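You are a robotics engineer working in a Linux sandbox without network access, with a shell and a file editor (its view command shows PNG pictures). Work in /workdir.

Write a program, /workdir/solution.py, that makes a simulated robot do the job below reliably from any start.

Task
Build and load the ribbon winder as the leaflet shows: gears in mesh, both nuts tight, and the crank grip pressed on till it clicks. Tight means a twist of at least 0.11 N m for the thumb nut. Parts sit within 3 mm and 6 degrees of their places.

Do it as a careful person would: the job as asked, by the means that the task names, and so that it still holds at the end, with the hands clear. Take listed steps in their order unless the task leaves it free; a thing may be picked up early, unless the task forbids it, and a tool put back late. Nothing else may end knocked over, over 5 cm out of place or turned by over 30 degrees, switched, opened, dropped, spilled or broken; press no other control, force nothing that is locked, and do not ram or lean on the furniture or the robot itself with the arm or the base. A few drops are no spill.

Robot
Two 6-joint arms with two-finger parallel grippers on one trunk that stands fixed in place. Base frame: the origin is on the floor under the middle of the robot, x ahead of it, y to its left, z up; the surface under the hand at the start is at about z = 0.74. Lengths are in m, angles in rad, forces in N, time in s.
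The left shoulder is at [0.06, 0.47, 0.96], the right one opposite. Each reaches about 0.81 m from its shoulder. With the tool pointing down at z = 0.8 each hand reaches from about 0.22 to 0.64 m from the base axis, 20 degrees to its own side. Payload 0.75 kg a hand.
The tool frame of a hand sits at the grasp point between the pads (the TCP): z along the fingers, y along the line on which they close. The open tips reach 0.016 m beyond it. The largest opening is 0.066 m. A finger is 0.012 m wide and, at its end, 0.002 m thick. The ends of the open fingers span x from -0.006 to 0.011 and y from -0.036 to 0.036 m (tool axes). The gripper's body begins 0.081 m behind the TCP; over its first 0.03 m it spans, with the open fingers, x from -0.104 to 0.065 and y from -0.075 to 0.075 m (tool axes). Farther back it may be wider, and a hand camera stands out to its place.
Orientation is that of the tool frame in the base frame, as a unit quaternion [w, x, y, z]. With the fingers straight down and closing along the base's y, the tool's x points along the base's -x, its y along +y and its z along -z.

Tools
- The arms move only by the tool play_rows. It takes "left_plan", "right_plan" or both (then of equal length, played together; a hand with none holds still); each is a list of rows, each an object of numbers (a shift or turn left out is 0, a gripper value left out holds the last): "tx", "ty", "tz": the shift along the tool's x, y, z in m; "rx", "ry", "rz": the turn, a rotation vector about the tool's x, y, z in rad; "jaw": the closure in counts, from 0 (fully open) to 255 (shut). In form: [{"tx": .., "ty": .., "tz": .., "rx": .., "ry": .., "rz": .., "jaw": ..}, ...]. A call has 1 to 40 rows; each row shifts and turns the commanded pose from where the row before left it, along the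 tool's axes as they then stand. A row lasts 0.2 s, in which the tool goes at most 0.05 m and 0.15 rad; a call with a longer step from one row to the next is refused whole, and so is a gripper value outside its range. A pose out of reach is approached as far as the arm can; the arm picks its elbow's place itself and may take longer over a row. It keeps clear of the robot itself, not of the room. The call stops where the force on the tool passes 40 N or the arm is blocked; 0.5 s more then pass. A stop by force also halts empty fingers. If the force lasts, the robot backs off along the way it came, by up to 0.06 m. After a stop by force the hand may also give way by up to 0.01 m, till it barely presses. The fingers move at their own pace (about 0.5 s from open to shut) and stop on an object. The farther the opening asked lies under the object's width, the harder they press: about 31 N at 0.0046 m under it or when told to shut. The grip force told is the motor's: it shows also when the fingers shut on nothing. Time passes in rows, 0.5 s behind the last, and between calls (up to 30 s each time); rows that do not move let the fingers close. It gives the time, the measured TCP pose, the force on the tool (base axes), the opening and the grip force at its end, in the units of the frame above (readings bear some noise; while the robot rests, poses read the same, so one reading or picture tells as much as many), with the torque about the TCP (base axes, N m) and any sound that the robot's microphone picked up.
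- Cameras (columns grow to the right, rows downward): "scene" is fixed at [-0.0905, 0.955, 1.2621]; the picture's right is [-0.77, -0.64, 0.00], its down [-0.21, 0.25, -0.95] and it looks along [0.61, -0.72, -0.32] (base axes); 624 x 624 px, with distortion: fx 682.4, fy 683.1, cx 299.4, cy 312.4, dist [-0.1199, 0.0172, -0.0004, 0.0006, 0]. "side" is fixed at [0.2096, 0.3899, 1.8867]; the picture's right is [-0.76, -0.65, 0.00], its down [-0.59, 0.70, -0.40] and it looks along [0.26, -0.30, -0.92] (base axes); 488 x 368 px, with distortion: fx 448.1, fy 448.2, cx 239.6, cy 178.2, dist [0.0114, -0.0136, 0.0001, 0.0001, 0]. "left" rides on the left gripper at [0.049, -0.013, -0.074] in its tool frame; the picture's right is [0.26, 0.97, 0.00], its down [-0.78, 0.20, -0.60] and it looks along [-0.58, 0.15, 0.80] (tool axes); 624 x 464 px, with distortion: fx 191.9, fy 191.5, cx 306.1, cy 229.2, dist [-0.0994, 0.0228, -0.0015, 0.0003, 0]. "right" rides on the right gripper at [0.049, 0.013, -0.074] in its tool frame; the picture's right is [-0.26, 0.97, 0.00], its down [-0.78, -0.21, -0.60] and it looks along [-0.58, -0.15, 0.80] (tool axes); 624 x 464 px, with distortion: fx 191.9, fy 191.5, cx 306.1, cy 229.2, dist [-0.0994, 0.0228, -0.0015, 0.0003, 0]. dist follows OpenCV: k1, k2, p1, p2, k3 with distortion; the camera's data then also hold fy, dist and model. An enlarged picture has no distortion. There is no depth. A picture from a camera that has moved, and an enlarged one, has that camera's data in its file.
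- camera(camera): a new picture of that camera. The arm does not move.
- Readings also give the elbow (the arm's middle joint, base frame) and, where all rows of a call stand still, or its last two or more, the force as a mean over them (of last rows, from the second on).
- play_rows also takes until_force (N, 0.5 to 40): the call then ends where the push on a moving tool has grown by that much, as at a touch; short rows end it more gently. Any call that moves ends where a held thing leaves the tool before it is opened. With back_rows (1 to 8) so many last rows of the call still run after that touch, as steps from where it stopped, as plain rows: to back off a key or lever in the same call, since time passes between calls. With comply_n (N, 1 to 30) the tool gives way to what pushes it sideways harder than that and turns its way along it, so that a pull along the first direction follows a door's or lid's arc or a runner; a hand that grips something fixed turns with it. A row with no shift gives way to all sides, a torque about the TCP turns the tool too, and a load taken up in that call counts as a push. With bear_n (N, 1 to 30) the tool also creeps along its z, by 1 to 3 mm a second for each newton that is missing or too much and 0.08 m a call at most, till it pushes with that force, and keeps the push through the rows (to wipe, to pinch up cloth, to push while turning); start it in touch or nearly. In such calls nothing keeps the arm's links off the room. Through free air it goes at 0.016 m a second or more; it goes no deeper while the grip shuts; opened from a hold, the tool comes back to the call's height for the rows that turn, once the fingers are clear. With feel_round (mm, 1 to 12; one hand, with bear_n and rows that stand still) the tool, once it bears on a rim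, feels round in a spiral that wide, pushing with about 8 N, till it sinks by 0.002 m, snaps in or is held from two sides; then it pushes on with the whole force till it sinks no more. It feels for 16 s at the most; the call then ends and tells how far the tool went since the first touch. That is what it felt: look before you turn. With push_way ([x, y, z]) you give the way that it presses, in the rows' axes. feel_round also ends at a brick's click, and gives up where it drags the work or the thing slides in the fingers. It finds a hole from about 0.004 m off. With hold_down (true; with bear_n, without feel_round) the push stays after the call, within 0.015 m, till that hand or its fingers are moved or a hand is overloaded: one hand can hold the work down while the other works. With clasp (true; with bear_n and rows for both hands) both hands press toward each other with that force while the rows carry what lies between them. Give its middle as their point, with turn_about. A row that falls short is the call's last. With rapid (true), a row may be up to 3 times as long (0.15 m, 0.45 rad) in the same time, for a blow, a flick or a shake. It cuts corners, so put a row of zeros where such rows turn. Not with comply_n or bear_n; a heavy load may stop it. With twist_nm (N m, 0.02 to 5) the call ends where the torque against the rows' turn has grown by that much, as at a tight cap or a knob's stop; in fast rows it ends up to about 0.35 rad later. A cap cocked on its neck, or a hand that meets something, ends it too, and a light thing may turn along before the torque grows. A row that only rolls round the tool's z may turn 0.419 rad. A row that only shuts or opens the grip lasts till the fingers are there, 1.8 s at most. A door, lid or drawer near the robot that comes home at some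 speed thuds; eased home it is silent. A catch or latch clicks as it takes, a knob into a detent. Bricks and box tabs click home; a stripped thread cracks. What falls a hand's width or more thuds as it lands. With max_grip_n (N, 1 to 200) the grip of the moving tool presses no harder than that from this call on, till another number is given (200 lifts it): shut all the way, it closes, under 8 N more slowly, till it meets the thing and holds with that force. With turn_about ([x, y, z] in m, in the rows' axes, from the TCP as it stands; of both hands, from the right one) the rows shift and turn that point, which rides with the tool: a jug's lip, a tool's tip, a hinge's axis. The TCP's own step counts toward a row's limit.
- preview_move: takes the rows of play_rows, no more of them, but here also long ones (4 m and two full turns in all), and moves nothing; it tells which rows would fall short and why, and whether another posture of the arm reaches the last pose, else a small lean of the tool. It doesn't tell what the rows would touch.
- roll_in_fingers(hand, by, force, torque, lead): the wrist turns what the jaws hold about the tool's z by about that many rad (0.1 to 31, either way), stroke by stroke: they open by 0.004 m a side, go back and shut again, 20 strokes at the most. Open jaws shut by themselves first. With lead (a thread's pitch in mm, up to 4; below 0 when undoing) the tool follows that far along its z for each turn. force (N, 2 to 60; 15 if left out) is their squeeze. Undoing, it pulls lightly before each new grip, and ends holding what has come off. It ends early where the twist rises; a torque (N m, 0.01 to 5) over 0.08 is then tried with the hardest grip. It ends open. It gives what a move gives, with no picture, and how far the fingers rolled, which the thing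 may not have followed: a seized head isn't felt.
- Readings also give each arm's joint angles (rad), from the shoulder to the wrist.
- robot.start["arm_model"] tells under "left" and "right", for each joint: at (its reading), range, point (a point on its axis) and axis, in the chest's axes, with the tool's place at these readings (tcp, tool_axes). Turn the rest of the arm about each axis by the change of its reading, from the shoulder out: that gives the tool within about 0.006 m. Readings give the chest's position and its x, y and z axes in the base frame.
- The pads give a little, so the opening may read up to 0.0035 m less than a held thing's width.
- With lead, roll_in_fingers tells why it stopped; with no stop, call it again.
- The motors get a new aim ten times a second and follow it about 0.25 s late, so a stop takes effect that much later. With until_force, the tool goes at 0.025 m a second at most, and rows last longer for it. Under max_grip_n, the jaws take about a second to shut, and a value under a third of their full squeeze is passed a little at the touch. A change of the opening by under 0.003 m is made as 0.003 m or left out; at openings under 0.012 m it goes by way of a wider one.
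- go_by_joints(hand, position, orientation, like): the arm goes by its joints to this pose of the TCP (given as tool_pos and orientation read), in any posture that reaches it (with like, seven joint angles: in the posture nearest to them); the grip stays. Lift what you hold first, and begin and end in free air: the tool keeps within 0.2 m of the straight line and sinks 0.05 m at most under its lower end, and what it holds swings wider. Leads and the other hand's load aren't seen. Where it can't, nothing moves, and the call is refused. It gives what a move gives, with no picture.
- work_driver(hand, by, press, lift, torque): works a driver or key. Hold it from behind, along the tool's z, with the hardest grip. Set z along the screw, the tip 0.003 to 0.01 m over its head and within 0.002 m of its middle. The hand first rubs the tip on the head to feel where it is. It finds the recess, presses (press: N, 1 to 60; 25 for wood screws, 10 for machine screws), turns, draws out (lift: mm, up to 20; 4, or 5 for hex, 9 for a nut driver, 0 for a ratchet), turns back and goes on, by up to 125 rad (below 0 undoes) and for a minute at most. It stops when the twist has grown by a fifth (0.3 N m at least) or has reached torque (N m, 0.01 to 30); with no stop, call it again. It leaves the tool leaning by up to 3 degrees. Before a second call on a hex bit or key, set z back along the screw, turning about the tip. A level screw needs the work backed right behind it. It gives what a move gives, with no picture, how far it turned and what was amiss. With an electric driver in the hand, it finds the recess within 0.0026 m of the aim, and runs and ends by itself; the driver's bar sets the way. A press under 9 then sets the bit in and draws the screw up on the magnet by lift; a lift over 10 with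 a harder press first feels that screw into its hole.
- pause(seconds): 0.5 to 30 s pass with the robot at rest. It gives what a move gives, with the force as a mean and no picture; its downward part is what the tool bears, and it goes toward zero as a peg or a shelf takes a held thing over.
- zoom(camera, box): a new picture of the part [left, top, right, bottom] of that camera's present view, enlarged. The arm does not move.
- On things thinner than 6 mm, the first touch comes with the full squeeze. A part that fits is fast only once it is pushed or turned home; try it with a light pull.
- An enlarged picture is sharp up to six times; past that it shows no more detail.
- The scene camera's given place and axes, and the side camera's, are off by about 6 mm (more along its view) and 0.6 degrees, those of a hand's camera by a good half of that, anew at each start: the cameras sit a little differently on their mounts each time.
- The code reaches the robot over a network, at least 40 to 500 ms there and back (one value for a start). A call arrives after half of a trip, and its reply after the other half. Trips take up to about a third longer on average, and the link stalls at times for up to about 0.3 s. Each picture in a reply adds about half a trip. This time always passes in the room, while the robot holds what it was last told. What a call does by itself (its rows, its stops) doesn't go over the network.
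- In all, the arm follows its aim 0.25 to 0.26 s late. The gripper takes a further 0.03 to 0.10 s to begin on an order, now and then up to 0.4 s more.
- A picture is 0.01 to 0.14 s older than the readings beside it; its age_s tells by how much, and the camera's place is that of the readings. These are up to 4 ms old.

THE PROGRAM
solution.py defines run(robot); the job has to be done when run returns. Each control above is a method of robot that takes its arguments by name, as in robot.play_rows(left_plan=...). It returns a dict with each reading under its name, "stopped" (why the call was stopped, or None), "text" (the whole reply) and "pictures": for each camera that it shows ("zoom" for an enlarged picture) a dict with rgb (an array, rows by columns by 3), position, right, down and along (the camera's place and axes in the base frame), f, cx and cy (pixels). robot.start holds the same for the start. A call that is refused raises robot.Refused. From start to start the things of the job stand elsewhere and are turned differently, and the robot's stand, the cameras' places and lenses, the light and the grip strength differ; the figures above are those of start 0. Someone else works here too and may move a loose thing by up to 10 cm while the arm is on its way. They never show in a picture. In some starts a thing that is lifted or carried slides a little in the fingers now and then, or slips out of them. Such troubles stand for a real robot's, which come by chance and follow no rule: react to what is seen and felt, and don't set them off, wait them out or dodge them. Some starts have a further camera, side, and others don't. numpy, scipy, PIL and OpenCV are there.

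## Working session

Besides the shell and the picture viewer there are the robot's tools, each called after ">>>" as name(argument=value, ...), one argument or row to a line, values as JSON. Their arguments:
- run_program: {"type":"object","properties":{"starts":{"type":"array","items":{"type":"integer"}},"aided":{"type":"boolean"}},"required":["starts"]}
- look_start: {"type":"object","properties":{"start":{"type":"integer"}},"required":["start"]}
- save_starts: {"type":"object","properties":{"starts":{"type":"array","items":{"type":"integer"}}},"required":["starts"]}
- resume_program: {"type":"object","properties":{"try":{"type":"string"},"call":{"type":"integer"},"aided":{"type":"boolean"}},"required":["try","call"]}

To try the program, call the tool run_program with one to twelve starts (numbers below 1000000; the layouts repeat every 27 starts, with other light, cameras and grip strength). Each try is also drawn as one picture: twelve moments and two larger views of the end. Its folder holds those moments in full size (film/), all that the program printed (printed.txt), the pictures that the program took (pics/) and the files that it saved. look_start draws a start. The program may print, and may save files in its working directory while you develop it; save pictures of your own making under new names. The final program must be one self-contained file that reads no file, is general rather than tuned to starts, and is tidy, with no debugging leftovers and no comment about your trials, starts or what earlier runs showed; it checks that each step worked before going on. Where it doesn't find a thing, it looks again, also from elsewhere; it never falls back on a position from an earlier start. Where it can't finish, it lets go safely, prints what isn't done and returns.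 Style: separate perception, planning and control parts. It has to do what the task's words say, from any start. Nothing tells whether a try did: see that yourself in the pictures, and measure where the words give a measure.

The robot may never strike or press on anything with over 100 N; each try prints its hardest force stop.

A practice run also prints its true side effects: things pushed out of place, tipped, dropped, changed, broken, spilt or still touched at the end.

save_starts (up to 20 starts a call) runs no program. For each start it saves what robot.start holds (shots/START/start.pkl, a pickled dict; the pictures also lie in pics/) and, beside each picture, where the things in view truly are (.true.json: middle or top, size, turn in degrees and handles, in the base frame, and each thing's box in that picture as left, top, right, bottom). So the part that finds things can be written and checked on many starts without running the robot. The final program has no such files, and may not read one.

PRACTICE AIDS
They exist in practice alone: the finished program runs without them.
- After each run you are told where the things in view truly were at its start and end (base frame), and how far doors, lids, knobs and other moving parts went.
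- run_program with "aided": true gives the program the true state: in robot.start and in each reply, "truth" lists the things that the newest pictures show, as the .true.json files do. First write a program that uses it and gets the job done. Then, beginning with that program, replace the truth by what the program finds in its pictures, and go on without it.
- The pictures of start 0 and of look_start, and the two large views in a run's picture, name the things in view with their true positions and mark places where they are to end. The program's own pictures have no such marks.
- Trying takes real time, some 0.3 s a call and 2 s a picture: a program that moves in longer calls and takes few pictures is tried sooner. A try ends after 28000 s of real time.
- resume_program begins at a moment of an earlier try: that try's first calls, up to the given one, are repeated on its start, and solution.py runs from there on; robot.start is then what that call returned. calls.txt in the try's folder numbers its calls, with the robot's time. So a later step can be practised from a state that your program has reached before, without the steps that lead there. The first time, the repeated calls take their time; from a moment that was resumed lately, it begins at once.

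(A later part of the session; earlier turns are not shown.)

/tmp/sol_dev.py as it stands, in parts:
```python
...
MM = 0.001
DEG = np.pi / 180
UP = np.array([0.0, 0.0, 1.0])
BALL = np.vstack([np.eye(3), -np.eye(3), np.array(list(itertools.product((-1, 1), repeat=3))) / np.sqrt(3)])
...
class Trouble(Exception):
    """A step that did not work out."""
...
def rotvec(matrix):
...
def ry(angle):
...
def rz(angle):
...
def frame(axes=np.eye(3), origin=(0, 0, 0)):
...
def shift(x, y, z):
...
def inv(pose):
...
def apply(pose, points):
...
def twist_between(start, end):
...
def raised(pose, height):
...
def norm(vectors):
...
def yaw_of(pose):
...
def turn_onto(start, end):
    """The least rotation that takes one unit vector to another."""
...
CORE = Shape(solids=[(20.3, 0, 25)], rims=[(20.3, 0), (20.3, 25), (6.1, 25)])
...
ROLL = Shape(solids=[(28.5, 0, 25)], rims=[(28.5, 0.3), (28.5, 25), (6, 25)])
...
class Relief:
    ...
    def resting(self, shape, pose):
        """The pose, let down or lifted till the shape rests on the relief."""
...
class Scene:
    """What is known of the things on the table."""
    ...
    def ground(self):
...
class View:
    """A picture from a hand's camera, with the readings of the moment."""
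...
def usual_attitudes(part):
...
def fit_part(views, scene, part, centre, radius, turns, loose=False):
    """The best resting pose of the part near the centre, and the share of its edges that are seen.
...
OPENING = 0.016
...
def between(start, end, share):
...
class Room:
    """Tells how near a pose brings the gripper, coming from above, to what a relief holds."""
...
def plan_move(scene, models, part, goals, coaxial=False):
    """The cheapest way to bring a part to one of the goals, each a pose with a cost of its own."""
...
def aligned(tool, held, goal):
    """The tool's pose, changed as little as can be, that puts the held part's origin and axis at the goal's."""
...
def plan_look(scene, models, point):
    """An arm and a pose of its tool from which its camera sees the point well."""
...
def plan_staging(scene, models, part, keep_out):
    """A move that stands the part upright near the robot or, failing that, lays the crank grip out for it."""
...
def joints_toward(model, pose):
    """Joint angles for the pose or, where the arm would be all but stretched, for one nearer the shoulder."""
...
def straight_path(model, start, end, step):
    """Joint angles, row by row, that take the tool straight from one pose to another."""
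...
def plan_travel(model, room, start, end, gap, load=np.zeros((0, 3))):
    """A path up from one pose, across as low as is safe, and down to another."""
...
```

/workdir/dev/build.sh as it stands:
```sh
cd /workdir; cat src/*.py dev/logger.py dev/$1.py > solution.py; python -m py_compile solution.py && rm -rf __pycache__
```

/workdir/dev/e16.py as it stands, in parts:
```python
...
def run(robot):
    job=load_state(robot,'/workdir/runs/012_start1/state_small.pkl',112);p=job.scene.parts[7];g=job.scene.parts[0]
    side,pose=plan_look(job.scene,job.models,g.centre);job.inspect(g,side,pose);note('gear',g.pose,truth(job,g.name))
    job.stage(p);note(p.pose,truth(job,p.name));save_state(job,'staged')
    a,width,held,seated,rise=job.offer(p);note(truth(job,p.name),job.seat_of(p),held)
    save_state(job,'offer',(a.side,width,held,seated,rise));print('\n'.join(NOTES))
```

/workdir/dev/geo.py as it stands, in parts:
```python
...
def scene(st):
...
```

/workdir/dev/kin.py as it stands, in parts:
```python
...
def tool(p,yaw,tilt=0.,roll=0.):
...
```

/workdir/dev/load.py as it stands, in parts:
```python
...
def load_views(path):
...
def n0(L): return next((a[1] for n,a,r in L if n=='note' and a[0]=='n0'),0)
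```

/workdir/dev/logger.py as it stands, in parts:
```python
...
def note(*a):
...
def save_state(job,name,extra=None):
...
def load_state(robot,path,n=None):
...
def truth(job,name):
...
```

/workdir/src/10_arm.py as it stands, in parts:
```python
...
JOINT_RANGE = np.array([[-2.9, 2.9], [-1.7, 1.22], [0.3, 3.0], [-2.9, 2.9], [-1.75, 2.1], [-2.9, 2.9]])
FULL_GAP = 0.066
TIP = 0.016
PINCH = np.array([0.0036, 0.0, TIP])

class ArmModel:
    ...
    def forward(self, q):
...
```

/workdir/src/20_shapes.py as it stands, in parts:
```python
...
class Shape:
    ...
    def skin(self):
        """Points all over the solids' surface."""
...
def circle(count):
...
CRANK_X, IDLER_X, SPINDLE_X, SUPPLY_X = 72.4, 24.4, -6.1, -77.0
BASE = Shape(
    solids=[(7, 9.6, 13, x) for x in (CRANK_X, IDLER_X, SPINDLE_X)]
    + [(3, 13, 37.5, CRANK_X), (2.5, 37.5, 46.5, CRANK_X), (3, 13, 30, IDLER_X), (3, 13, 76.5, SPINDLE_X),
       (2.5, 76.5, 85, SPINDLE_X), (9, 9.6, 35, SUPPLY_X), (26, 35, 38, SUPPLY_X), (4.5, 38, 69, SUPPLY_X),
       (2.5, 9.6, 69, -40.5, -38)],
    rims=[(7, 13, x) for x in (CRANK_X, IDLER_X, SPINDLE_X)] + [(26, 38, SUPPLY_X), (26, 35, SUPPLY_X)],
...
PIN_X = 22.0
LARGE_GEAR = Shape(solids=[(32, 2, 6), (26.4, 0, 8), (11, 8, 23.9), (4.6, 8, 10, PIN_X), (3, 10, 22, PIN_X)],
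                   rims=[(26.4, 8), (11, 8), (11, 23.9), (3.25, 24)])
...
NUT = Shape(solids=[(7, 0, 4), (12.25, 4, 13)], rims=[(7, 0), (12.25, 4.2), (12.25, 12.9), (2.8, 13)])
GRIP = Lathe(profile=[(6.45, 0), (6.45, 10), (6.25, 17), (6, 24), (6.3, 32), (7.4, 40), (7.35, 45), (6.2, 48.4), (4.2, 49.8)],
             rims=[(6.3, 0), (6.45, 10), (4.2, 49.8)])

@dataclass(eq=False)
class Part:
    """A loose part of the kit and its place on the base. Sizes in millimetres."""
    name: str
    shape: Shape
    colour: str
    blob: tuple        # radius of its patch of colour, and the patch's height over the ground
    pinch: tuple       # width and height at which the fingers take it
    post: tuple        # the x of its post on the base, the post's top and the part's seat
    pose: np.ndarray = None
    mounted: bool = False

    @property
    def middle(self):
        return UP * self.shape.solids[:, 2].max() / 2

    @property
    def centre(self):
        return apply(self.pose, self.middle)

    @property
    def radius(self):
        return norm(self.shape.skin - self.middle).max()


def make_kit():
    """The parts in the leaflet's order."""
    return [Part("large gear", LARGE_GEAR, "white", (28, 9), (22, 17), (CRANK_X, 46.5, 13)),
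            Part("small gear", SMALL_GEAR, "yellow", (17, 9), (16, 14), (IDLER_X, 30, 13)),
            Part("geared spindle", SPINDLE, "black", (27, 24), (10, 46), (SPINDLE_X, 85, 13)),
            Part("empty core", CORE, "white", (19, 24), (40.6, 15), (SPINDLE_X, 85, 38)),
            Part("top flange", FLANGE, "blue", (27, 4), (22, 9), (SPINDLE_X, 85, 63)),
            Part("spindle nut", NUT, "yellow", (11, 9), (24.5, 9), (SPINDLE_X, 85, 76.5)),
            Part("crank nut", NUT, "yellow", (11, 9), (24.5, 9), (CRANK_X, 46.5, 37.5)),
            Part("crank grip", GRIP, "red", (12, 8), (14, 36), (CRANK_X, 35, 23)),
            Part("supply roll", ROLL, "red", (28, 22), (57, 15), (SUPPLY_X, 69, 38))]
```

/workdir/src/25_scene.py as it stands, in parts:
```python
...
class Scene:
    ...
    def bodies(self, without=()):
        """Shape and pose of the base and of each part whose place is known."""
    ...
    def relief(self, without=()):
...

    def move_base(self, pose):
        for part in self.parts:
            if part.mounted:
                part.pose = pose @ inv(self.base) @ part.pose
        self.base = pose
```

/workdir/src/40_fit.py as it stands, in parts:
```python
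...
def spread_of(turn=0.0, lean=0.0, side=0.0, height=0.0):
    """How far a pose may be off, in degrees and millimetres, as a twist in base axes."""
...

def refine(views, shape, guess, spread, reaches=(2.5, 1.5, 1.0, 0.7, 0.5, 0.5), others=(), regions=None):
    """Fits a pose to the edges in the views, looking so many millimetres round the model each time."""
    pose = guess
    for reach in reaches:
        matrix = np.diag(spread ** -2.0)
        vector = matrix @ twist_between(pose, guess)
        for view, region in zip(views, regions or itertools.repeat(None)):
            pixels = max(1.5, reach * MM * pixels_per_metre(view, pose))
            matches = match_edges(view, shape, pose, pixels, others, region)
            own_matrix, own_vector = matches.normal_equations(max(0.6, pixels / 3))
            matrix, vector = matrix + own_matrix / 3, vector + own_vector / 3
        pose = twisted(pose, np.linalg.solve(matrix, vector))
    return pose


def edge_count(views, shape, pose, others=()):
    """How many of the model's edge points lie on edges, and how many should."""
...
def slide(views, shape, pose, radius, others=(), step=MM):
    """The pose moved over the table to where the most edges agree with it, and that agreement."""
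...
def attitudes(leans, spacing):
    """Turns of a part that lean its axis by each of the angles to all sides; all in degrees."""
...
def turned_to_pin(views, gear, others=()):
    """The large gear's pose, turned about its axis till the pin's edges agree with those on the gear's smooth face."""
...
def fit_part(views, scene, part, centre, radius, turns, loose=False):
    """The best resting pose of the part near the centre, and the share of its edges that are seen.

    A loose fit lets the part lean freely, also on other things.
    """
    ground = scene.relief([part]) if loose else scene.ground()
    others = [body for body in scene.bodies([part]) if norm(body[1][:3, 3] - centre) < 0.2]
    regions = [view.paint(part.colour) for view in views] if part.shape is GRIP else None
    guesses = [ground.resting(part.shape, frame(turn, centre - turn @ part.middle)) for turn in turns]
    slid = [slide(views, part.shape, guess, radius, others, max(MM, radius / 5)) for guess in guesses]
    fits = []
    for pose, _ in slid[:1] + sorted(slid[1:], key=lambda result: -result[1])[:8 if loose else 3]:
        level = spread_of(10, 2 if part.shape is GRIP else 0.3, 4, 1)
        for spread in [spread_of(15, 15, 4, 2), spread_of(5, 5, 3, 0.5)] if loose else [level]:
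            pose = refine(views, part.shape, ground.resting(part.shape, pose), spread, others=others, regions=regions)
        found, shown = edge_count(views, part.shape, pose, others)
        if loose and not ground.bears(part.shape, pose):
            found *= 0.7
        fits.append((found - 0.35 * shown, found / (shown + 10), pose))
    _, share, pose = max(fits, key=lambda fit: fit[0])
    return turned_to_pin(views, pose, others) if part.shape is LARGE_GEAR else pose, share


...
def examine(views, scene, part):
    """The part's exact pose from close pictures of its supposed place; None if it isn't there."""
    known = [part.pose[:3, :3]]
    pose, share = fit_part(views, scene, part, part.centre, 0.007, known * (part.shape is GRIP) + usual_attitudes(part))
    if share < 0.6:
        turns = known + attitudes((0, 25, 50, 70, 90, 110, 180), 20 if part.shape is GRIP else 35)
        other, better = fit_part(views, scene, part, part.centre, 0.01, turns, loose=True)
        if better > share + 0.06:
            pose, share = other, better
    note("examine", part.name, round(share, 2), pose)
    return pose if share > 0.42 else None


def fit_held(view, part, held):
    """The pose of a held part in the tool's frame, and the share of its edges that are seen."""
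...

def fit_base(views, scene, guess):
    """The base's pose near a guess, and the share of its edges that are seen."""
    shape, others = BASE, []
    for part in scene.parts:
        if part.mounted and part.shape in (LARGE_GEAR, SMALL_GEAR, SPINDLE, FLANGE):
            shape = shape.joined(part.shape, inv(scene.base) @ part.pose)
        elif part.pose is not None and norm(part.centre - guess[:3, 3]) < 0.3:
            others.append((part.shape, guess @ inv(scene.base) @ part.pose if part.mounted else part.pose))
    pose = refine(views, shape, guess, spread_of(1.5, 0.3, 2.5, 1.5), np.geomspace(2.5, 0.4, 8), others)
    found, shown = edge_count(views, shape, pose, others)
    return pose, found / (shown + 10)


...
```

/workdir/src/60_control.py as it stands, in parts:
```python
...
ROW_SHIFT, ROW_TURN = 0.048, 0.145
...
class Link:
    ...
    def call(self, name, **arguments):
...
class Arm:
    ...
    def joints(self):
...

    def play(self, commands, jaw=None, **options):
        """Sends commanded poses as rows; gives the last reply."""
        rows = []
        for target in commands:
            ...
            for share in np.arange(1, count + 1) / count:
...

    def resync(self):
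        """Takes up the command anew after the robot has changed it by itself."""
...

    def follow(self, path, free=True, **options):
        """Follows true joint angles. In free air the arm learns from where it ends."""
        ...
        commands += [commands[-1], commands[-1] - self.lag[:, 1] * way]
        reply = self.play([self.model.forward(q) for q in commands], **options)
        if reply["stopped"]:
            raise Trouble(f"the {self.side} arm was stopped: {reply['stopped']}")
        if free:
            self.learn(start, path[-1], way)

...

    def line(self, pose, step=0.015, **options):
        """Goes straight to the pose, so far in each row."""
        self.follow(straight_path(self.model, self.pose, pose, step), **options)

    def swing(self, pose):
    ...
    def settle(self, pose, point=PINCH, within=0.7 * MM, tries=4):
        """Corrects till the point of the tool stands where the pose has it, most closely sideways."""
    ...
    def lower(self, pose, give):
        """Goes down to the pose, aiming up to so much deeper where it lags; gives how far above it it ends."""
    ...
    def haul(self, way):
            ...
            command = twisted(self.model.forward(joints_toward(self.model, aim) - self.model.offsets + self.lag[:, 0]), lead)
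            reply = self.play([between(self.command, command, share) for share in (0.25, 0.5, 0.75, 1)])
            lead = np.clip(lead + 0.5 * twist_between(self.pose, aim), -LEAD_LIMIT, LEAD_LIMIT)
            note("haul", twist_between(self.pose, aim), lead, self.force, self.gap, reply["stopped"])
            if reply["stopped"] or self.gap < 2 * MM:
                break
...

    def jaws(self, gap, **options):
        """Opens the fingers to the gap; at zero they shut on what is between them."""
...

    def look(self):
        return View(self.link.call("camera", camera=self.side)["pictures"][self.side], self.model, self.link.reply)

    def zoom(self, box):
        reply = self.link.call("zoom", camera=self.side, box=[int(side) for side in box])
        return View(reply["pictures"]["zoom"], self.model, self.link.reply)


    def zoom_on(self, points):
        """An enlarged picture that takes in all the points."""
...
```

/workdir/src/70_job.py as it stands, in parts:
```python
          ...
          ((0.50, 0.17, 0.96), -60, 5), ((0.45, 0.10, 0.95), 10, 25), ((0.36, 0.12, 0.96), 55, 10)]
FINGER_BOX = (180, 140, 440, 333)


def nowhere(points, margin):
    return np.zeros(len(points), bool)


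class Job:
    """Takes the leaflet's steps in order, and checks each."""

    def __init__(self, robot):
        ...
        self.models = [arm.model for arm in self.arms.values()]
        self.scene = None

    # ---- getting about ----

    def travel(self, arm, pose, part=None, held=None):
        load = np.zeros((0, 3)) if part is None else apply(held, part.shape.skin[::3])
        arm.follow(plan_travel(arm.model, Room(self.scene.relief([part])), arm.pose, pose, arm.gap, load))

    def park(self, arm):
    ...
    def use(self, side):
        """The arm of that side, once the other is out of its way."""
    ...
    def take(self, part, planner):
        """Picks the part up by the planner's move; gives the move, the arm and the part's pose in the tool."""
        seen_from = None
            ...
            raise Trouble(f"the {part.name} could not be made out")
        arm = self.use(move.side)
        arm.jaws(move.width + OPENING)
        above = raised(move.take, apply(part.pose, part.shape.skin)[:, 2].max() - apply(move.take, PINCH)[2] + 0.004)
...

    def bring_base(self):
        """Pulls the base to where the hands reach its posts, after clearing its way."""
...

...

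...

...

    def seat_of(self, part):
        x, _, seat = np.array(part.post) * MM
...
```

View /tmp/a.png

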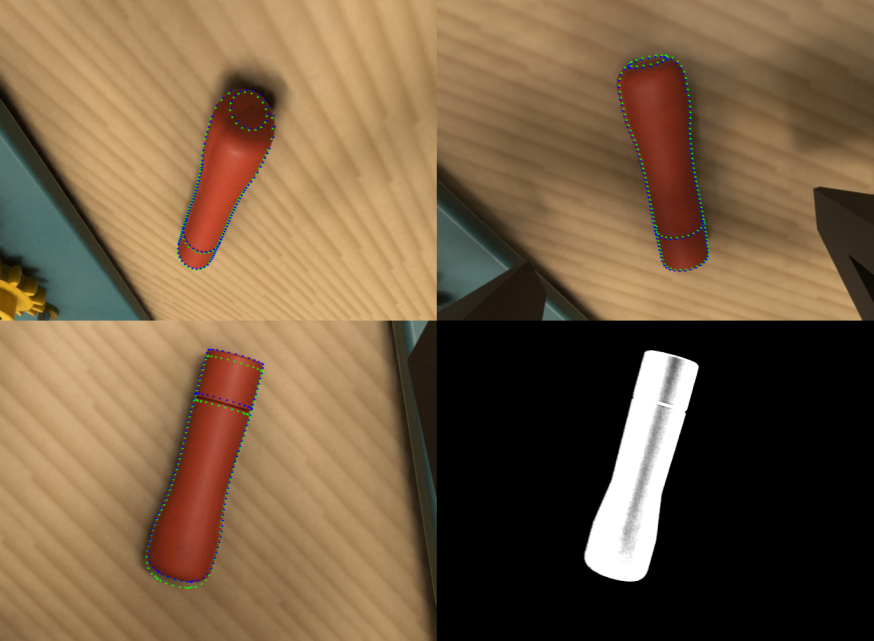

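```bash
cd /workdir; cat > dev/t.py <<'E'
from load import *
M,V,poses,L=load_views('runs/022_start1');calls=np.cumsum([l[0] not in('note','start') for l in L])+n0(L)
sc=Scene(poses[:2],poses[2]);p=sc.parts[7];rng=np.random.default_rng(0)
T0=frame(rz(-150*DEG)@ry(89*DEG),(.2825,.0085,.7466));p.pose=T0;c=p.centre
for v in V:
    if calls[v.i] in(134,152,156):
      for rad in(.007,.011):
        out=[];t=time.time()
        for i in range(10):
            d=np.r_[rng.normal(size=2),0];d*=.007/norm(d)
            U,s=fit_part([v],sc,p,c+d,rad,usual_attitudes(p));out.append((norm(U[:3,3]-T0[:3,3])*1000,s))
        print(calls[v.i],rad,np.array(out).T[0],(time.time()-t)/10)
E
python dev/t.py
```

```text
134 0.007 [1.06 0.89 0.87 0.88 0.84 1.05 1.35 2.44 1.81 8.63] 0.3073683977127075
134 0.011 [0.85 1.06 0.73 0.83 0.68 0.96 0.98 1.15 1.02 8.65] 0.30230762958526614
152 0.007 [0.39 0.39 0.39 0.39 0.39 0.4  0.39 0.39 0.39 0.35] 0.31184217929840086
152 0.011 [0.39 0.39 0.43 0.39 0.39 0.39 0.39 0.4  0.39 0.39] 0.3162513256072998
156 0.007 [ 1.5   1.48  3.07  1.42  1.43  2.53  2.39  2.62  1.5  47.73] 0.31048519611358644
156 0.011 [3.36 3.35 2.73 4.3  2.92 2.89 3.23 2.95 2.83 2.86] 0.29928772449493407
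```

```bash
cd /workdir; python - <<'E'
s=open('src/40_fit.py').read()
s=s.replace("""            pose = refine(views, part.shape, ground.resting(part.shape, pose), spread, others=others, regions=regions)
""","""            reaches = np.geomspace(6, 0.5, 9) if regions else np.geomspace(2.5, 0.45, 6)
            pose = refine(views, part.shape, ground.resting(part.shape, pose), spread, reaches, others, regions)
""")
s=s.replace("def refine(views, shape, guess, spread, reaches=(2.5, 1.5, 1.0, 0.7, 0.5, 0.5), others=(), regions=None):","def refine(views, shape, guess, spread, reaches, others=(), regions=None):")
s=s.replace("part.centre, 0.007, known *","part.centre, 0.009, known *")
open('src/40_fit.py','w').write(s)
E
python dev/t.py
```

```text
134 0.007 [1.07 0.99 0.98 0.67 1.06 0.75 1.36 1.42 1.28 8.67] 0.329313325881958
134 0.011 [1.06 0.75 0.73 0.94 0.65 0.94 0.69 1.16 1.01 8.63] 0.328311562538147
152 0.007 [0.39 0.4  0.39 0.4  0.4  0.39 0.39 0.39 0.4  0.39] 0.3493480920791626
152 0.011 [0.39 0.39 0.4  0.4  0.39 0.4  0.39 0.4  0.4  0.39] 0.3479287147521973
156 0.007 [1.5  1.51 1.54 1.43 1.4  1.52 1.5  1.5  1.49 1.51] 0.3249802112579346
156 0.011 [1.55 1.55 1.52 3.52 1.53 2.97 1.4  1.54 1.49 2.85] 0.34120492935180663
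```

```bash
cd /workdir; python - <<'E'
s=open('src/60_control.py').read()
a=s.index('    def play(self');b=s.index('    def resync(')
s=s[:a]+'''    @property
    def twist(self):
        """The torque against a roll in the tightening sense."""
        return -np.array(self.link.reply[self.side + "_ft_torque"]) @ self.pose[:3, 2]

    def send(self, rows, **options):
        """Plays the rows; gives the reason if they were stopped."""
        for first in range(0, len(rows), 40):
            stopped = self.link.call("play_rows", **{self.side + "_plan": rows[first:first + 40]}, **options)["stopped"]
            if stopped:
                self.resync()
                return stopped
        return None

    def play(self, commands):
        """Sends commanded poses as rows; gives the reason if they were stopped."""
        rows = []
        for target in commands:
            start, whole = self.command, twist_between(self.command, target)
            count = int(max(norm(whole[:3]) / ROW_TURN, norm(whole[3:]) / ROW_SHIFT)) + 1
            for share in np.arange(1, count + 1) / count:
                pose = between(start, target, share)
                step = inv(self.command) @ pose
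                values = np.r_[step[:3, 3], rotvec(step[:3, :3])].tolist()
                rows.append(dict(zip(("tx", "ty", "tz", "rx", "ry", "rz"), values)))
                self.command = pose
        return self.send(rows)

'''+s[b:]
s=s.replace("def follow(self, path, free=True, **options):","def follow(self, path, free=True):")
s=s.replace('''        reply = self.play([self.model.forward(q) for q in commands], **options)
        if reply["stopped"]:
            raise Trouble(f"the {self.side} arm was stopped: {reply['stopped']}")
''','''        stopped = self.play([self.model.forward(q) for q in commands])
        if stopped:
            raise Trouble(f"the {self.side} arm was {stopped}")
''')
s=s.replace('''    def line(self, pose, step=0.015, **options):
        """Goes straight to the pose, so far in each row."""
        self.follow(straight_path(self.model, self.pose, pose, step), **options)
''','''    def line(self, pose, step=0.015, free=True):
        """Goes straight to the pose, so far in each row."""
        self.follow(straight_path(self.model, self.pose, pose, step), free)
''')
s=s.replace('''            reply = self.play([between(self.command, command, share) for share in (0.25, 0.5, 0.75, 1)])''','''            stopped = self.play([between(self.command, command, share) for share in (0.25, 0.5, 0.75, 1)])''')
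s=s.replace('''            note("haul", twist_between(self.pose, aim), lead, self.force, self.gap, reply["stopped"])
            if reply["stopped"] or''','''            if stopped or''')
a=s.index('    def jaws(self');b=s.index('    def look(')
s=s[:a]+'''    def feel(self):
        """Bears lightly on a rim and feels round for the hole."""
        if not self.send([{}] * 2, bear_n=1.5, feel_round=5, push_way=(-UP @ self.pose[:3, :3]).tolist()):
            self.resync()

    def wiggle(self, pose, point, turn):
        """Aims at the pose while circling round it and turning to and fro about an upright line through the point."""
        q = joints_toward(self.model, pose)
        aim = self.model.forward(q - self.model.offsets + self.lag[:, 0] + self.lag[:, 1] * np.sign(q - self.joints))
        self.play([shift(*(point + 3.5 * MM * way)) @ frame(rz(turn * way[1])) @ shift(*-point) @ aim
                   for way in circle(12)] + [aim])
        self.line(pose, free=False)

    def roll(self, angle, step=0.41, **options):
        """Rolls the tool about its own axis; gives the reason if it was stopped."""
        count = int(abs(angle) / step) + 1
        self.command = self.command @ frame(rz(angle))
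        return self.send([{"rz": float(angle / count)}] * count, **options)

    def jaws(self, gap, squeeze=FULL_SQUEEZE):
        """Opens the fingers to the gap; at zero they shut on what is between them."""
        self.send([{"jaw": round(255 * (1 - float(np.clip(gap / FULL_GAP, 0, 1))))}], max_grip_n=squeeze)

'''+s[b:]
s=s.replace('''        return View(reply["pictures"]["zoom"], self.model, self.link.reply)


''','''        return View(reply["pictures"]["zoom"], self.model, self.link.reply)

''')
open('src/60_control.py','w').write(s)

s=open('src/20_shapes.py').read()
s=s.replace('''    pose: np.ndarray = None
    mounted''','''    squeeze: float = FULL_SQUEEZE
    pose: np.ndarray = None
    mounted''')
s=s.replace("(10, 46), (SPINDLE_X, 85, 13)","(10, 32), (SPINDLE_X, 85, 13)").replace("(40.6, 15), (SPINDLE_X, 85, 38))","(40.6, 15), (SPINDLE_X, 85, 38), squeeze=6)").replace("(24.5, 9)","(24.5, 5.5)")
open('src/20_shapes.py','w').write(s)
s=open('src/10_arm.py').read()
s=s.replace("FULL_GAP = 0.066\n","FULL_GAP = 0.066\nFULL_SQUEEZE = 200\n")
open('src/10_arm.py','w').write(s)

s=open('src/25_scene.py').read()
s=s.replace('''    def move_base(self, pose):''','''    def seat(self, part):
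        """The pose that the part is to have on the base."""
        x, _, height = np.array(part.post) * MM
        place = np.array([x, 0, height])
        if part.shape is GRIP:
            place += rz(yaw_of(inv(self.base) @ self.parts[0].pose)) @ (PIN_X * MM, 0, 0)
        return self.base @ shift(*place)

    def move_base(self, pose):''')
open('src/25_scene.py','w').write(s)
s=open('src/20_shapes.py').read()
s=s.replace('''    @property
    def centre(self):''','''    @property
    def rise(self):
        """How far its post reaches above its seat."""
        return (self.post[1] - self.post[2]) * MM

    @property
    def centre(self):''')
open('src/20_shapes.py','w').write(s)

s=open('src/40_fit.py').read()
s=s.replace('''def fit_base(views, scene, guess):''','''def fit_on_post(view, scene, part):
    """The pose of a part that is somewhere on its post, and the share of its edges that are seen."""
    seat, others = scene.seat(part), [body for body in scene.bodies([part]) if body[0] is not BASE]
    guesses = [slide([view], part.shape, raised(seat, height), 0.4 * MM, others, 0.4 * MM)
               for height in np.arange(-2 * MM, part.rise + 2 * MM, MM)]
    pose = refine([view], part.shape, max(guesses, key=lambda guess: guess[1])[0], spread_of(0, 1, 0.1, 2),
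                  np.geomspace(1.2, 0.4, 5), others)
    found, shown = edge_count([view], part.shape, pose, others)
    return turned_to_pin([view], pose) if part.shape is LARGE_GEAR else pose, found / (shown + 10)


def fit_base(views, scene, guess):''')
open('src/40_fit.py','w').write(s)

s=open('src/70_job.py').read()
s=s.replace('''class Job:
''','''@dataclass
class Load:
    """A part in a hand's fingers."""
    arm: Arm
    part: Part
    width: float
    held: np.ndarray       # the part's pose in the tool's frame

    @property
    def pose(self):
        return self.arm.pose @ self.held


class Job:
''')
s=s.replace("        self.scene = None\n","        self.scene = self.load = None\n")
s=s.replace('''    def travel(self, arm, pose, part=None, held=None):
        load = np.zeros((0, 3)) if part is None else apply(held, part.shape.skin[::3])
        arm.follow(plan_travel(arm.model, Room(self.scene.relief([part])), arm.pose, pose, arm.gap, load))
''','''    def travel(self, arm, pose):
        part, points = None, np.zeros((0, 3))
        if self.load and self.load.arm is arm:
            part, points = self.load.part, apply(self.load.held, self.load.part.shape.skin[::3])
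        arm.follow(plan_travel(arm.model, Room(self.scene.relief([part])), arm.pose, pose, arm.gap, points))
''')
a=s.index('        arm = self.use(move.side)\n        arm.jaws(move.width + OPENING)');b=s.index('    def bring_base(')
s=s[:a]+'''        self.pinch(self.use(move.side), part, move)
        return move

    def pinch(self, arm, part, move):
        """Goes down on the part, grips it and lifts it."""
        arm.jaws(move.width + OPENING)
        over = apply(part.pose, part.shape.skin)[:, 2].max() - apply(move.take, PINCH)[2] + 0.004
        self.travel(arm, raised(move.take, max(over, 0.008)))
        arm.settle(raised(move.take, max(over, 0.008)), within=MM)
        arm.line(raised(move.take, 2 * MM), 0.004)
        arm.settle(move.take, within=MM, tries=2)
        note("take", part.name, twist_between(arm.pose, move.take))
        if arm.lower(move.take, 0.004) > 0.003:
            raise Trouble(f"the fingers did not get down to the {part.name}")
        arm.jaws(0, part.squeeze)
        note("gap", arm.gap)
        if not -0.006 < arm.gap - move.width < 0.003:
            raise Trouble(f"the {part.name} was missed")
        held = inv(arm.pose) @ part.pose
        held[1, 3] -= apply(held, part.pinch[1] * MM * UP)[1] * (move.width < 0.045 or part.shape is not GRIP)
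        self.load, part.mounted = Load(arm, part, move.width, held), False
        arm.line(raised(arm.pose, 0.02), 0.008)

    def let_go(self):
        load, self.load = self.load, None
        load.part.pose = load.pose
        load.arm.jaws(load.width + OPENING)
        load.arm.line(raised(load.arm.pose, 0.03), 0.008)

    def sight(self, around=()):
        """Measures how the part sits in the fingers, in a picture that takes in some other points too."""
        load = self.load
        view = load.arm.zoom_on(np.vstack([apply(load.pose, load.part.shape.skin[::7] * 1.1), *around]))
        load.held, share = fit_held(view, load.part, load.held)
        note("held", load.part.name, round(share, 2), load.pose)
        if share < 0.25:
            raise Trouble(f"the {load.part.name} is not seen in the fingers")
        return view

    def set_down(self, put, goal):
        """Carries the load to a free place and lets it go there."""
        arm, part = self.load.arm, self.load.part
        self.travel(arm, raised(put, 0.015))
        self.sight()
        put = aligned(put, self.load.held, goal)
        arm.line(raised(put, 0.004), 0.006)
        arm.settle(raised(put, 0.004), within=MM)
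        arm.lower(raised(put, -0.001), 0.004)
        self.let_go()
        part.pose = self.scene.ground().resting(part.shape, part.pose)

    def stage(self, part, keep_out=nowhere):
        """Sets a part down where it is handier."""
        move = self.take(part, lambda: plan_staging(self.scene, self.models, part, keep_out))
        self.set_down(move.put, move.goal)

'''+s[b:]
s=s.replace('''"""Picks the part up by the planner's move; gives the move, the arm and the part's pose in the tool."""''','''"""Picks the part up by the planner's move, after a close look; gives the move."""''')
a=s.index('    def seat_of(')
s=s[:a]+'''    # ---- putting parts on their posts ----

    def fetch(self, part):
        """Brings the part over its post, by way of a handier place if need be."""
        def planner():
            return plan_move(self.scene, self.models, part, [(self.scene.seat(part), 0)], part.shape in (NUT, GRIP))

        for _ in range(3):
            if part.pose is None or planner():
                break
            self.stage(part)
        move = self.take(part, planner)
        self.travel(self.load.arm, raised(move.put, part.rise + 0.008))

    def height(self):
        """How high the load is over its seat."""
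        return (inv(self.scene.seat(self.load.part)) @ self.load.pose)[2, 3]

    def aim(self):
        """Measures load and post in one picture and brings the load just over the post; gives the tool's pose at the seat."""
        arm, part = self.load.arm, self.load.part
        top = raised(self.scene.seat(part), part.rise)[:3, 3]
        view = self.sight([top + 0.03 * BALL, top - 0.03 * UP + 0.04 * BALL])
        pose, share = fit_base([view], self.scene, self.scene.base)
        note("base", round(share, 2), pose, twist_between(self.scene.base, pose))
        self.scene.move_base(pose)
        seat = self.scene.seat(part)
        if part.shape is NUT:
            seated = shift(*(seat - self.load.pose)[:3, 3]) @ frame(turn_onto(arm.pose[:3, 2], -seat[:3, 2]) @ arm.pose[:3, :3], arm.pose[:3, 3])
            seated = shift(*(seat - seated @ self.load.held)[:3, 3]) @ seated
        else:
            seated = aligned(arm.pose, self.load.held, seat)
        arm.line(raised(seated, part.rise + 0.003), 0.004)
        arm.settle(raised(seated, part.rise + 0.003), self.load.held[:3, 3], 0.6 * MM)
        note("offer", (inv(seat) @ self.load.pose)[:3, 3] - part.rise * UP)
        return seated

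    def back_off(self):
        """Lifts the load clear of its post."""
        arm = self.load.arm
        arm.line(raised(arm.pose, 0.003), 0.003, free=False)
        arm.line(raised(arm.pose, self.load.part.rise + 0.008 - self.height()), 0.004)

    def enter(self):
        """Starts the load on its post; gives the tool's pose at the seat."""
        arm, rise = self.load.arm, self.load.part.rise
        for _ in range(4):
            seated = self.aim()
            for depth in (0.003, 0.007):
                arm.line(raised(seated, rise - depth), 0.003, free=False)
            note("entry", (self.height() - rise) / MM, arm.force)
            if self.height() > rise - 0.004:
                arm.feel()
                note("felt", (self.height() - rise) / MM, arm.force)
            if self.height() < rise - 0.004:
                return seated
            self.back_off()
        raise Trouble(f"the {self.load.part.name} does not go onto its post")

    def slide_home(self, seated):
        """Lowers the load along its post, wiggling it where it hangs or where teeth meet."""
        arm, stalls = self.load.arm, 0
        while self.height() > 1.5 * MM and stalls < 3:
            before = self.height()
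            goal = raised(seated, max(before - 0.009, -0.002 - 0.002 * stalls))
            if stalls:
                arm.wiggle(goal, self.scene.seat(self.load.part)[:3, 3], 0.1 * stalls)
            else:
                arm.line(goal, 0.004, free=False)
            stalls = stalls + 1 if self.height() > before - 2 * MM else 0
            note("slide", (inv(self.scene.seat(self.load.part)) @ self.load.pose)[:3, 3], arm.force)

    def slip_on(self, part):
        self.fetch(part)
        self.slide_home(self.enter())
        arm = self.load.arm
        self.let_go()
        self.check_seat(arm, part)

    def check_seat(self, arm, part):
        """Looks whether the part sits where it belongs."""
        part.pose, part.mounted = None, False
        seat = self.scene.seat(part)
        view = arm.zoom_on(np.vstack([apply(seat, part.middle) + (part.radius + 0.02) * BALL,
                                      (*seat[:2, 3], self.scene.table) + 0.04 * BALL]))
        pose, share = fit_base([view], self.scene, self.scene.base)
        note("base", round(share, 2), pose, twist_between(self.scene.base, pose))
        self.scene.move_base(pose)
        pose, share = fit_on_post(view, self.scene, part)
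        off = inv(self.scene.seat(part)) @ pose
        note("check", part.name, round(share, 2), pose, off)
        if share < 0.35:
            raise Trouble(f"the {part.name} is not on its post")
        part.pose = pose
        if off[2, 3] > 2.5 * MM:
            raise Trouble(f"the {part.name} sits too high")
        part.pose, part.mounted = self.scene.seat(part) @ frame(rz(yaw_of(off))), True

    # ---- the nuts ----

    def start_nut(self):
        """Sets the nut on its stud and turns it till it bears a light pull; gives the tool's pose at the seat."""
        arm, rise = self.load.arm, self.load.part.rise
        for attempt in range(5):
            arm.roll(-STROKE - arm.joints[5])
            seated = self.aim()
            for depth in (0.003, 0.007, 0.010):
                arm.line(raised(seated, rise - depth), 0.003, free=False)
            note("entry", (self.height() - rise) / MM, arm.force)
            if attempt:
                arm.feel()
                note("felt", (self.height() - rise) / MM, arm.force)
            arm.roll(STROKE - arm.joints[5])
            rest = arm.pose
            arm.line(raised(rest, 0.007), 0.003, free=False)
            note("pull", twist_between(rest, arm.pose), arm.force)
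            if (arm.pose - rest)[2, 3] < 0.002:
                arm.line(rest, 0.003, free=False)
                return seated
            self.back_off()
        raise Trouble(f"the {self.load.part.name} does not take the thread")

    def regrip(self, arm, part, height, roll):
        """Opens the fingers, winds the wrist back to the roll and takes the nut anew at that height over its seat."""
        arm.jaws(part.pinch[0] * MM + 0.01)
        arm.roll(roll - arm.joints[5])
        axes = turn_onto(arm.pose[:3, 2], -UP) @ arm.pose[:3, :3]
        tips = apply(self.scene.seat(part), (height + part.pinch[1] * MM - 1.5 * MM) * UP)
        arm.line(frame(axes, tips + TIP * UP), 0.003)
        arm.jaws(0)
        if abs(arm.gap - part.pinch[0] * MM) > 0.003:
            raise Trouble(f"the fingers lost the {part.name}")

    def screw_on(self, part):
        self.fetch(part)
        self.start_nut()
        arm, height, self.load = self.load.arm, THREAD_START, None
        part.pose = raised(self.scene.seat(part), height)
        for _ in range(16):
            height = max(0, height - LEAD * STROKE / np.pi)
            self.regrip(arm, part, height, -STROKE)
            stopped = arm.roll(STROKE - arm.joints[5], twist_nm=0.12)
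            note("stroke", arm.joints[5], arm.twist, arm.force, apply(inv(self.scene.seat(part)) @ arm.pose, TIP * UP))
            if stopped and self.wrench(arm, part, height):
                break
        else:
            raise Trouble(f"the {part.name} does not get tight")
        arm.jaws(part.pinch[0] * MM + OPENING)
        arm.line(raised(arm.pose, 0.03), 0.008)
        self.check_seat(arm, part)

    def wrench(self, arm, part, height):
        """Twists the nut slowly with the full grip; True if it resists as a tight one does."""
        self.regrip(arm, part, height, -0.1)
        twists = []
        for _ in range(5):
            arm.roll(0.03, 0.015)
            twists.append(arm.twist)
        note("wrench", np.round(twists, 2).tolist())
        return max(twists) > TIGHT
'''
s=s.replace("FINGER_BOX = (180, 140, 440, 333)\n","FINGER_BOX = (180, 140, 440, 333)\nSTROKE = 2.6\nLEAD = 0.8 * MM\nTHREAD_START = 5 * MM\nTIGHT = 0.18\n")
open('src/70_job.py','w').write(s)
E
cat > dev/e17.py <<'E'
@guarded
def run(robot):
    job=load_state(robot,'/workdir/runs/012_start1/state_small.pkl',112);P=job.scene.parts
    try:
        for p in P[2:7]:
            (job.screw_on if p.shape is NUT else job.slip_on)(p);save_state(job,p.name.replace(' ','_'))
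        g=P[0];side,pose=plan_look(job.scene,job.models,g.centre);a=job.use(side);job.travel(a,pose);job.check_seat(a,g)
        job.fetch(P[7]);seated=job.aim();note(truth(job,P[7].name),truth(job,g.name),job.scene.seat(P[7]));L=job.load
        save_state(job,'offer',(L.arm.side,L.width,L.held,seated))
    finally: pass
E
sh dev/build.sh e17
```

```text
(no output)
```

>>> resume_program(
  try="012_start1",
  call=112,
  aided=true,
)

```text
start 1: the program ran to its end; ended at 294 s after 34 calls; force stops 0; side effects: none; picture: runs/023_start1/film.png
truly, at the start (base frame, m): winder base middle [0.545, 0.011, 0.783], turned -114.0 degrees; large gear middle [0.615, -0.205, 0.766], turned -90.0 degrees; small gear middle [0.62, -0.31, 0.763], turned -90.0 degrees; geared spindle middle [0.62, 0.248, 0.785], turned -88.0 degrees; empty core middle [0.532, 0.243, 0.766], turned -96.0 degrees; top flange middle [0.616, 0.353, 0.76], turned -88.0 degrees; supply roll middle [0.537, 0.33, 0.766], turned -104.0 degrees; thumb nut middle [0.44, -0.257, 0.76], turned -3.0 degrees; thumb nut middle [0.532, -0.26, 0.76], turned -123.0 degrees; crank grip middle [0.385, -0.268, 0.747], turned -176.0 degrees; gear board middle [0.555, -0.25, 0.747], turned -90.0 degrees; spool board middle [0.553, 0.296, 0.747], turned -88.0 degrees
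truly, at the end (base frame, m): winder base middle [0.376, -0.015, 0.783], turned -124.0 degrees; large gear middle [0.337, -0.076, 0.765], turned -79.0 degrees; small gear middle [0.364, -0.035, 0.762], turned -48.0 degrees; geared spindle middle [0.38, -0.01, 0.784], turned -117.0 degrees; empty core middle [0.532, 0.243, 0.766], turned -96.0 degrees; top flange middle [0.616, 0.353, 0.76], turned -88.0 degrees; supply roll middle [0.537, 0.33, 0.766], turned -104.0 degrees; thumb nut middle [0.44, -0.257, 0.76], turned -3.0 degrees; thumb nut middle [0.532, -0.26, 0.76], turned -123.0 degrees; crank grip middle [0.385, -0.268, 0.747], turned -176.0 degrees; spool board middle [0.553, 0.296, 0.747], turned -88.0 degrees; winder leaflet middle [0.818, 0.059, 0.873], turned -94.0 degrees; hair clip box middle [0.31, -0.655, 0.756], turned -90.0 degrees; shipping label middle [0.415, -0.7, 0.815], turned -90.0 degrees; satin petal box middle [0.21, -0.655, 0.755], turned -91.0 degrees; label feeder middle [0.441, -0.7, 0.777], turned -90.0 degrees
Traceback (most recent call last):
  File "solution.py", line 1944, in run
    try: f(Logger(robot))
         ~^^^^^^^^^^^^^^^
  File "solution.py", line 1955, in run
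    (job.screw_on if p.shape is NUT else job.slip_on)(p);save_state(job,p.name.replace(' ','_'))
    ~~~~~~~~~~~~~~~~~~~~~~~~~~~~~~~~~~~~~~~~~~~~~~~~~^^^
  File "solution.py", line 1816, in slip_on
    self.fetch(part)
    ~~~~~~~~~~^^^^^^
  File "solution.py", line 1754, in fetch
    move = self.take(part, planner)
  File "solution.py", line 1644, in take
    raise Trouble(f"the {part.name} lies where no hand can take it")
<run_path>.Trouble: the empty core lies where no hand can take it
```

```bash
cd /workdir; cat runs/023_start1/notes.txt; python dev/show.py runs/023_start1 124 170 .66
```

```text
116 examine geared spindle 0.61 <617.2 244.4 755.2 y0 l0.3>
123 take geared spindle (-0.1 0.2 0.1|-0.5 0.6 0.5)
125 gap 0.009
128 held geared spindle 0.7 <378.9 -11.4 842.0 y-28 l1.8>
128 base 0.53 <373.5 -17.3 740.4 y-124 l0.3> (-0.2 0.3 -0.2|1.0 0.7 0.5)
131 offer [0.3 0.2 2.0]
133 entry -7.637 [0.9 -2.3 0.1]
134 slide [0.2 -0.5 55.7] [-1.5 2.7 -1.5]
135 slide [0.1 -0.4 45.5] [2.3 -4.5 -0.6]
136 slide [0.2 -0.2 37.4] [1.0 -0.5 -0.5]
137 slide [-0.1 -0.7 27.4] [2.1 -5.5 0.6]
138 slide [0.1 -0.9 17.1] [-0.9 -0.9 -1.6]
139 slide [0.1 -0.9 9.6] [-5.0 6.3 -1.7]
140 slide [0.1 -0.7 1.1] [-3.5 3.7 -0.6]
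143 base 0.4 <374.1 -17.0 740.9 y-124 l0.3> (-0.1 -0.3 0.1|0.7 0.2 0.4)
143 check geared spindle 0.64 <377.2 -12.3 753.7 y-124 l0.6> <0.6 -0.1 -0.2 y0 l0.8>
143 state geared_spindle
146 examine empty core 0.69 <529.6 239.2 779.2 y-180 l179.2>
```

View /tmp/a.png

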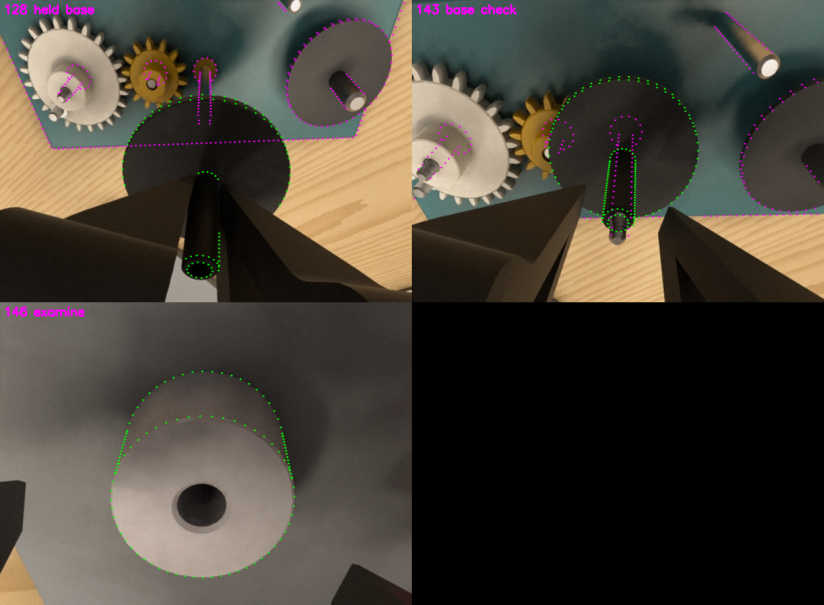

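```bash
cd /workdir; python - <<'E'
s=open('src/40_fit.py').read()
s=s.replace('''        turns = known + attitudes((0, 25, 50, 70, 90, 110, 180), 20 if part.shape is GRIP else 35)
''','''        leans = (0, 25, 50, 70, 90) + (110, 180) * (part.shape not in (CORE, ROLL))
        turns = known + attitudes(leans, 20 if part.shape is GRIP else 35)
''')
open('src/40_fit.py','w').write(s)
s=open('src/70_job.py').read()
s=s.replace('''is not seen in the fingers")
        return view''','''is not seen in the fingers")
        load.part.pose = load.pose
        return view''')
s=s.replace('''        part.pose, part.mounted = None, False
        seat = self.scene.seat(part)
''','''        seat = self.scene.seat(part)
        part.mounted = False
''').replace('''        if share < 0.35:
            raise Trouble(f"the {part.name} is not on its post")''','''        if share < 0.35:
            part.pose = None
            raise Trouble(f"the {part.name} is not on its post")''')
open('src/70_job.py','w').write(s)
E
sed -i "s#012_start1/state_small.pkl',112#023_start1/state_geared_spindle.pkl'#; s/P\[2:7\]/P[3:7]/" dev/e17.py; sh dev/build.sh e17
```

```text
(no output)
```

>>> resume_program(
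  try="023_start1",
  call=143,
  aided=true,
)

```text
start 1: the program ran to its end; ended at 696 s after 216 calls; force stops 0; side effects: none; picture: runs/024_start1/film.png
truly, at the start (base frame, m): winder base middle [0.545, 0.011, 0.783], turned -114.0 degrees; large gear middle [0.615, -0.205, 0.766], turned -90.0 degrees; small gear middle [0.62, -0.31, 0.763], turned -90.0 degrees; geared spindle middle [0.62, 0.248, 0.785], turned -88.0 degrees; empty core middle [0.532, 0.243, 0.766], turned -96.0 degrees; top flange middle [0.616, 0.353, 0.76], turned -88.0 degrees; supply roll middle [0.537, 0.33, 0.766], turned -104.0 degrees; thumb nut middle [0.44, -0.257, 0.76], turned -3.0 degrees; thumb nut middle [0.532, -0.26, 0.76], turned -123.0 degrees; crank grip middle [0.385, -0.268, 0.747], turned -176.0 degrees; gear board middle [0.555, -0.25, 0.747], turned -90.0 degrees; spool board middle [0.553, 0.296, 0.747], turned -88.0 degrees
truly, at the end (base frame, m): winder base middle [0.375, -0.018, 0.783], turned -124.0 degrees; large gear middle [0.335, -0.078, 0.765], turned -80.0 degrees; small gear middle [0.361, -0.038, 0.762], turned -40.0 degrees; geared spindle middle [0.378, -0.012, 0.784], turned -133.0 degrees; empty core middle [0.378, -0.012, 0.79], turned -131.0 degrees; top flange middle [0.378, -0.012, 0.809], turned -131.0 degrees; supply roll middle [0.537, 0.33, 0.766], turned -104.0 degrees; thumb nut middle [0.335, -0.078, 0.784], turned 172.0 degrees; thumb nut middle [0.378, -0.012, 0.823], turned 59.0 degrees; crank grip middle [0.385, -0.268, 0.747], turned -176.0 degrees; gear board middle [0.555, -0.25, 0.747], turned -90.0 degrees; spool board middle [0.553, 0.296, 0.747], turned -88.0 degrees
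Traceback (most recent call last):
  File "solution.py", line 1947, in run
    try: f(Logger(robot))
         ~^^^^^^^^^^^^^^^
  File "solution.py", line 1959, in run
    g=P[0];side,pose=plan_look(job.scene,job.models,g.centre);a=job.use(side);job.travel(a,pose);job.check_seat(a,g)
                                                                                                 ~~~~~~~~~~~~~~^^^^^
  File "solution.py", line 1838, in check_seat
    raise Trouble(f"the {part.name} is not on its post")
<run_path>.Trouble: the large gear is not on its post
```

```bash
cd /workdir; cat runs/024_start1/notes.txt; python dev/show.py runs/024_start1 144 400 .5
```

```text
146 examine empty core 0.52 <529.6 239.8 753.7 y0 l0.4>
154 take empty core (0.0 0.2 0.1|-0.6 -0.2 -1.5)
156 gap 0.0359
159 held empty core 0.28 <382.1 -12.6 835.9 y-28 l1.2>
159 base 0.57 <373.5 -17.1 740.7 y-124 l0.3> (0.3 0.3 0.0|-0.6 -0.1 -0.2)
164 offer [-0.6 -0.5 3.5]
166 entry -5.323 [-1.1 0.6 0.2]
167 slide [-0.1 0.1 36.2] [0.2 -0.4 0.4]
168 slide [0.5 2.5 33.8] [0.1 1.0 2.4]
169 slide [0.8 0.9 30.9] [-3.2 3.8 0.9]
170 slide [0.9 1.4 25.9] [-1.8 -0.1 1.0]
171 slide [0.7 1.0 20.1] [-4.2 3.7 -2.0]
172 slide [0.3 0.8 14.2] [-2.5 1.8 -2.6]
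173 slide [0.5 0.5 6.8] [-2.8 4.1 -1.4]
174 slide [0.2 1.0 -1.1] [-1.4 2.2 -0.9]
177 base 0.56 <372.8 -16.7 740.9 y-124 l0.5> (0.3 0.1 0.3|-0.7 0.4 0.2)
177 check empty core 0.75 <376.1 -11.5 778.3 y-124 l0.8> <-0.1 -0.5 -0.6 y0 l0.3>
177 state empty_core
180 examine top flange 0.64 <615.2 349.4 755.2 y0 l0.0>
187 take top flange (0.1 -0.1 0.0|0.4 0.4 -1.4)
189 gap 0.0207
192 held top flange 0.63 <381.3 -10.0 837.8 y-40 l0.7>
192 base 0.57 <373.1 -17.2 741.0 y-124 l0.3> (-0.1 -0.1 -0.2|0.3 -0.4 0.1)
197 offer [0.9 1.7 4.9]
199 entry -8.129 [-1.5 3.3 -1.4]
200 slide [0.4 1.7 9.8] [-1.7 3.6 0.1]
201 slide [0.6 1.5 6.7] [-2.9 4.4 0.8]
202 slide [0.6 2.0 6.0] [-1.9 2.8 7.8]
204 slide [1.0 2.7 4.0] [-3.3 3.4 4.6]
206 slide [0.2 1.0 -3.4] [4.2 -6.9 5.7]
209 base 0.52 <372.8 -16.8 741.2 y-124 l0.5> (0.1 0.1 -0.1|-0.3 0.3 0.1)
209 check top flange 0.55 <376.2 -11.5 803.3 y-124 l0.1> <-0.2 -0.7 -0.8 y0 l0.5>
209 state top_flange
213 examine spindle nut 0.68 <527.0 -263.0 753.1 y-0 l0.1>
220 take spindle nut (0.1 -0.1 -0.2|0.1 -0.0 -0.2)
222 gap 0.0238
226 held spindle nut 0.7 <379.9 -13.1 830.1 y180 l2.9>
226 base 0.51 <373.9 -17.1 740.8 y-124 l0.6> (-0.7 -0.8 -0.2|1.1 -0.2 -0.3)
231 offer [-0.5 0.4 1.7]
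234 entry -6.471 [-0.8 -1.6 1.8]
236 pull (-0.6 0.3 -0.0|-1.0 -1.8 0.6) [-3.9 -6.5 -11.4]
242 stroke 2.587 0.06033 [-3.7 -4.3 -1.7] [1.6 -0.9 6.7]
247 stroke 2.585 0.0003507 [2.0 3.2 -0.4] [0.3 -1.2 7.5]
252 stroke 2.587 0.0009342 [-2.4 -3.4 -2.2] [1.4 -0.5 4.1]
257 stroke 2.583 0.0001984 [-1.5 -3.4 -1.6] [0.8 -1.1 5.2]
262 stroke 2.584 0.01978 [1.3 1.4 -0.2] [-0.4 -1.3 5.4]
267 stroke 2.585 0.04042 [1.0 1.4 0.0] [0.3 -1.2 4.8]
272 stroke -0.8774 -0.1596 [3.6 6.4 1.7] [1.4 -0.5 4.4]
281 wrench [0.13, 0.11, 0.16, 0.17, 0.19]
284 base 0.56 <372.3 -17.8 740.9 y-124 l0.5> (-0.0 0.3 -0.2|-1.6 -0.7 0.1)
284 check spindle nut 0.74 <376.0 -12.6 815.5 y-124 l0.3> <0.1 0.6 -1.9 y-0 l0.6>
284 state spindle_nut
287 examine crank nut 0.72 <435.3 -259.6 753.4 y-0 l0.1>
293 take crank nut (0.1 -0.1 0.2|-0.1 0.3 -2.9)
295 gap 0.0238
299 held crank nut 0.73 <330.4 -83.5 793.3 y-179 l3.6>
299 base 0.62 <372.5 -18.9 739.9 y-124 l0.6> (-0.1 -0.0 0.2|0.2 -1.1 -1.0)
304 offer [1.5 0.5 2.4]
307 entry -5.471 [-2.2 -2.8 5.3]
309 pull (-0.4 0.1 0.3|-0.5 -1.3 0.5) [4.9 6.3 -6.0]
315 stroke 2.587 0.001206 [2.9 5.0 0.1] [1.0 0.3 7.3]
320 stroke 2.595 0.01103 [2.0 3.0 0.0] [1.7 0.2 6.4]
325 stroke 2.585 -0.009514 [2.1 2.7 0.2] [1.3 0.1 5.6]
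330 stroke 2.591 -0.009659 [1.8 3.3 -0.4] [0.5 -0.5 4.9]
335 stroke 2.584 0.0504 [-1.3 0.1 -0.2] [1.1 -0.5 3.7]
340 stroke 2.586 0.04083 [1.0 2.3 0.5] [1.3 -0.2 3.9]
345 stroke -0.6038 -0.1104 [0.7 3.1 1.5] [2.5 0.3 4.1]
354 wrench [0.16, 0.19, 0.18, 0.24, 0.21]
357 base 0.48 <371.5 -20.1 739.4 y-124 l0.6> (-0.0 0.1 -0.1|-1.0 -1.2 -0.5)
357 check crank nut 0.74 <331.2 -80.0 775.9 y-124 l0.4> <0.1 0.6 -1.7 y-0 l0.8>
357 state crank_nut
359 base 0.55 <371.6 -19.9 739.0 y-124 l0.9> (-0.3 -0.0 -0.1|0.1 0.2 -0.5)
359 check large gear 0.19 <330.4 -79.9 784.5 y-110 l1.4> <0.9 0.2 31.6 y14 l0.5>
```

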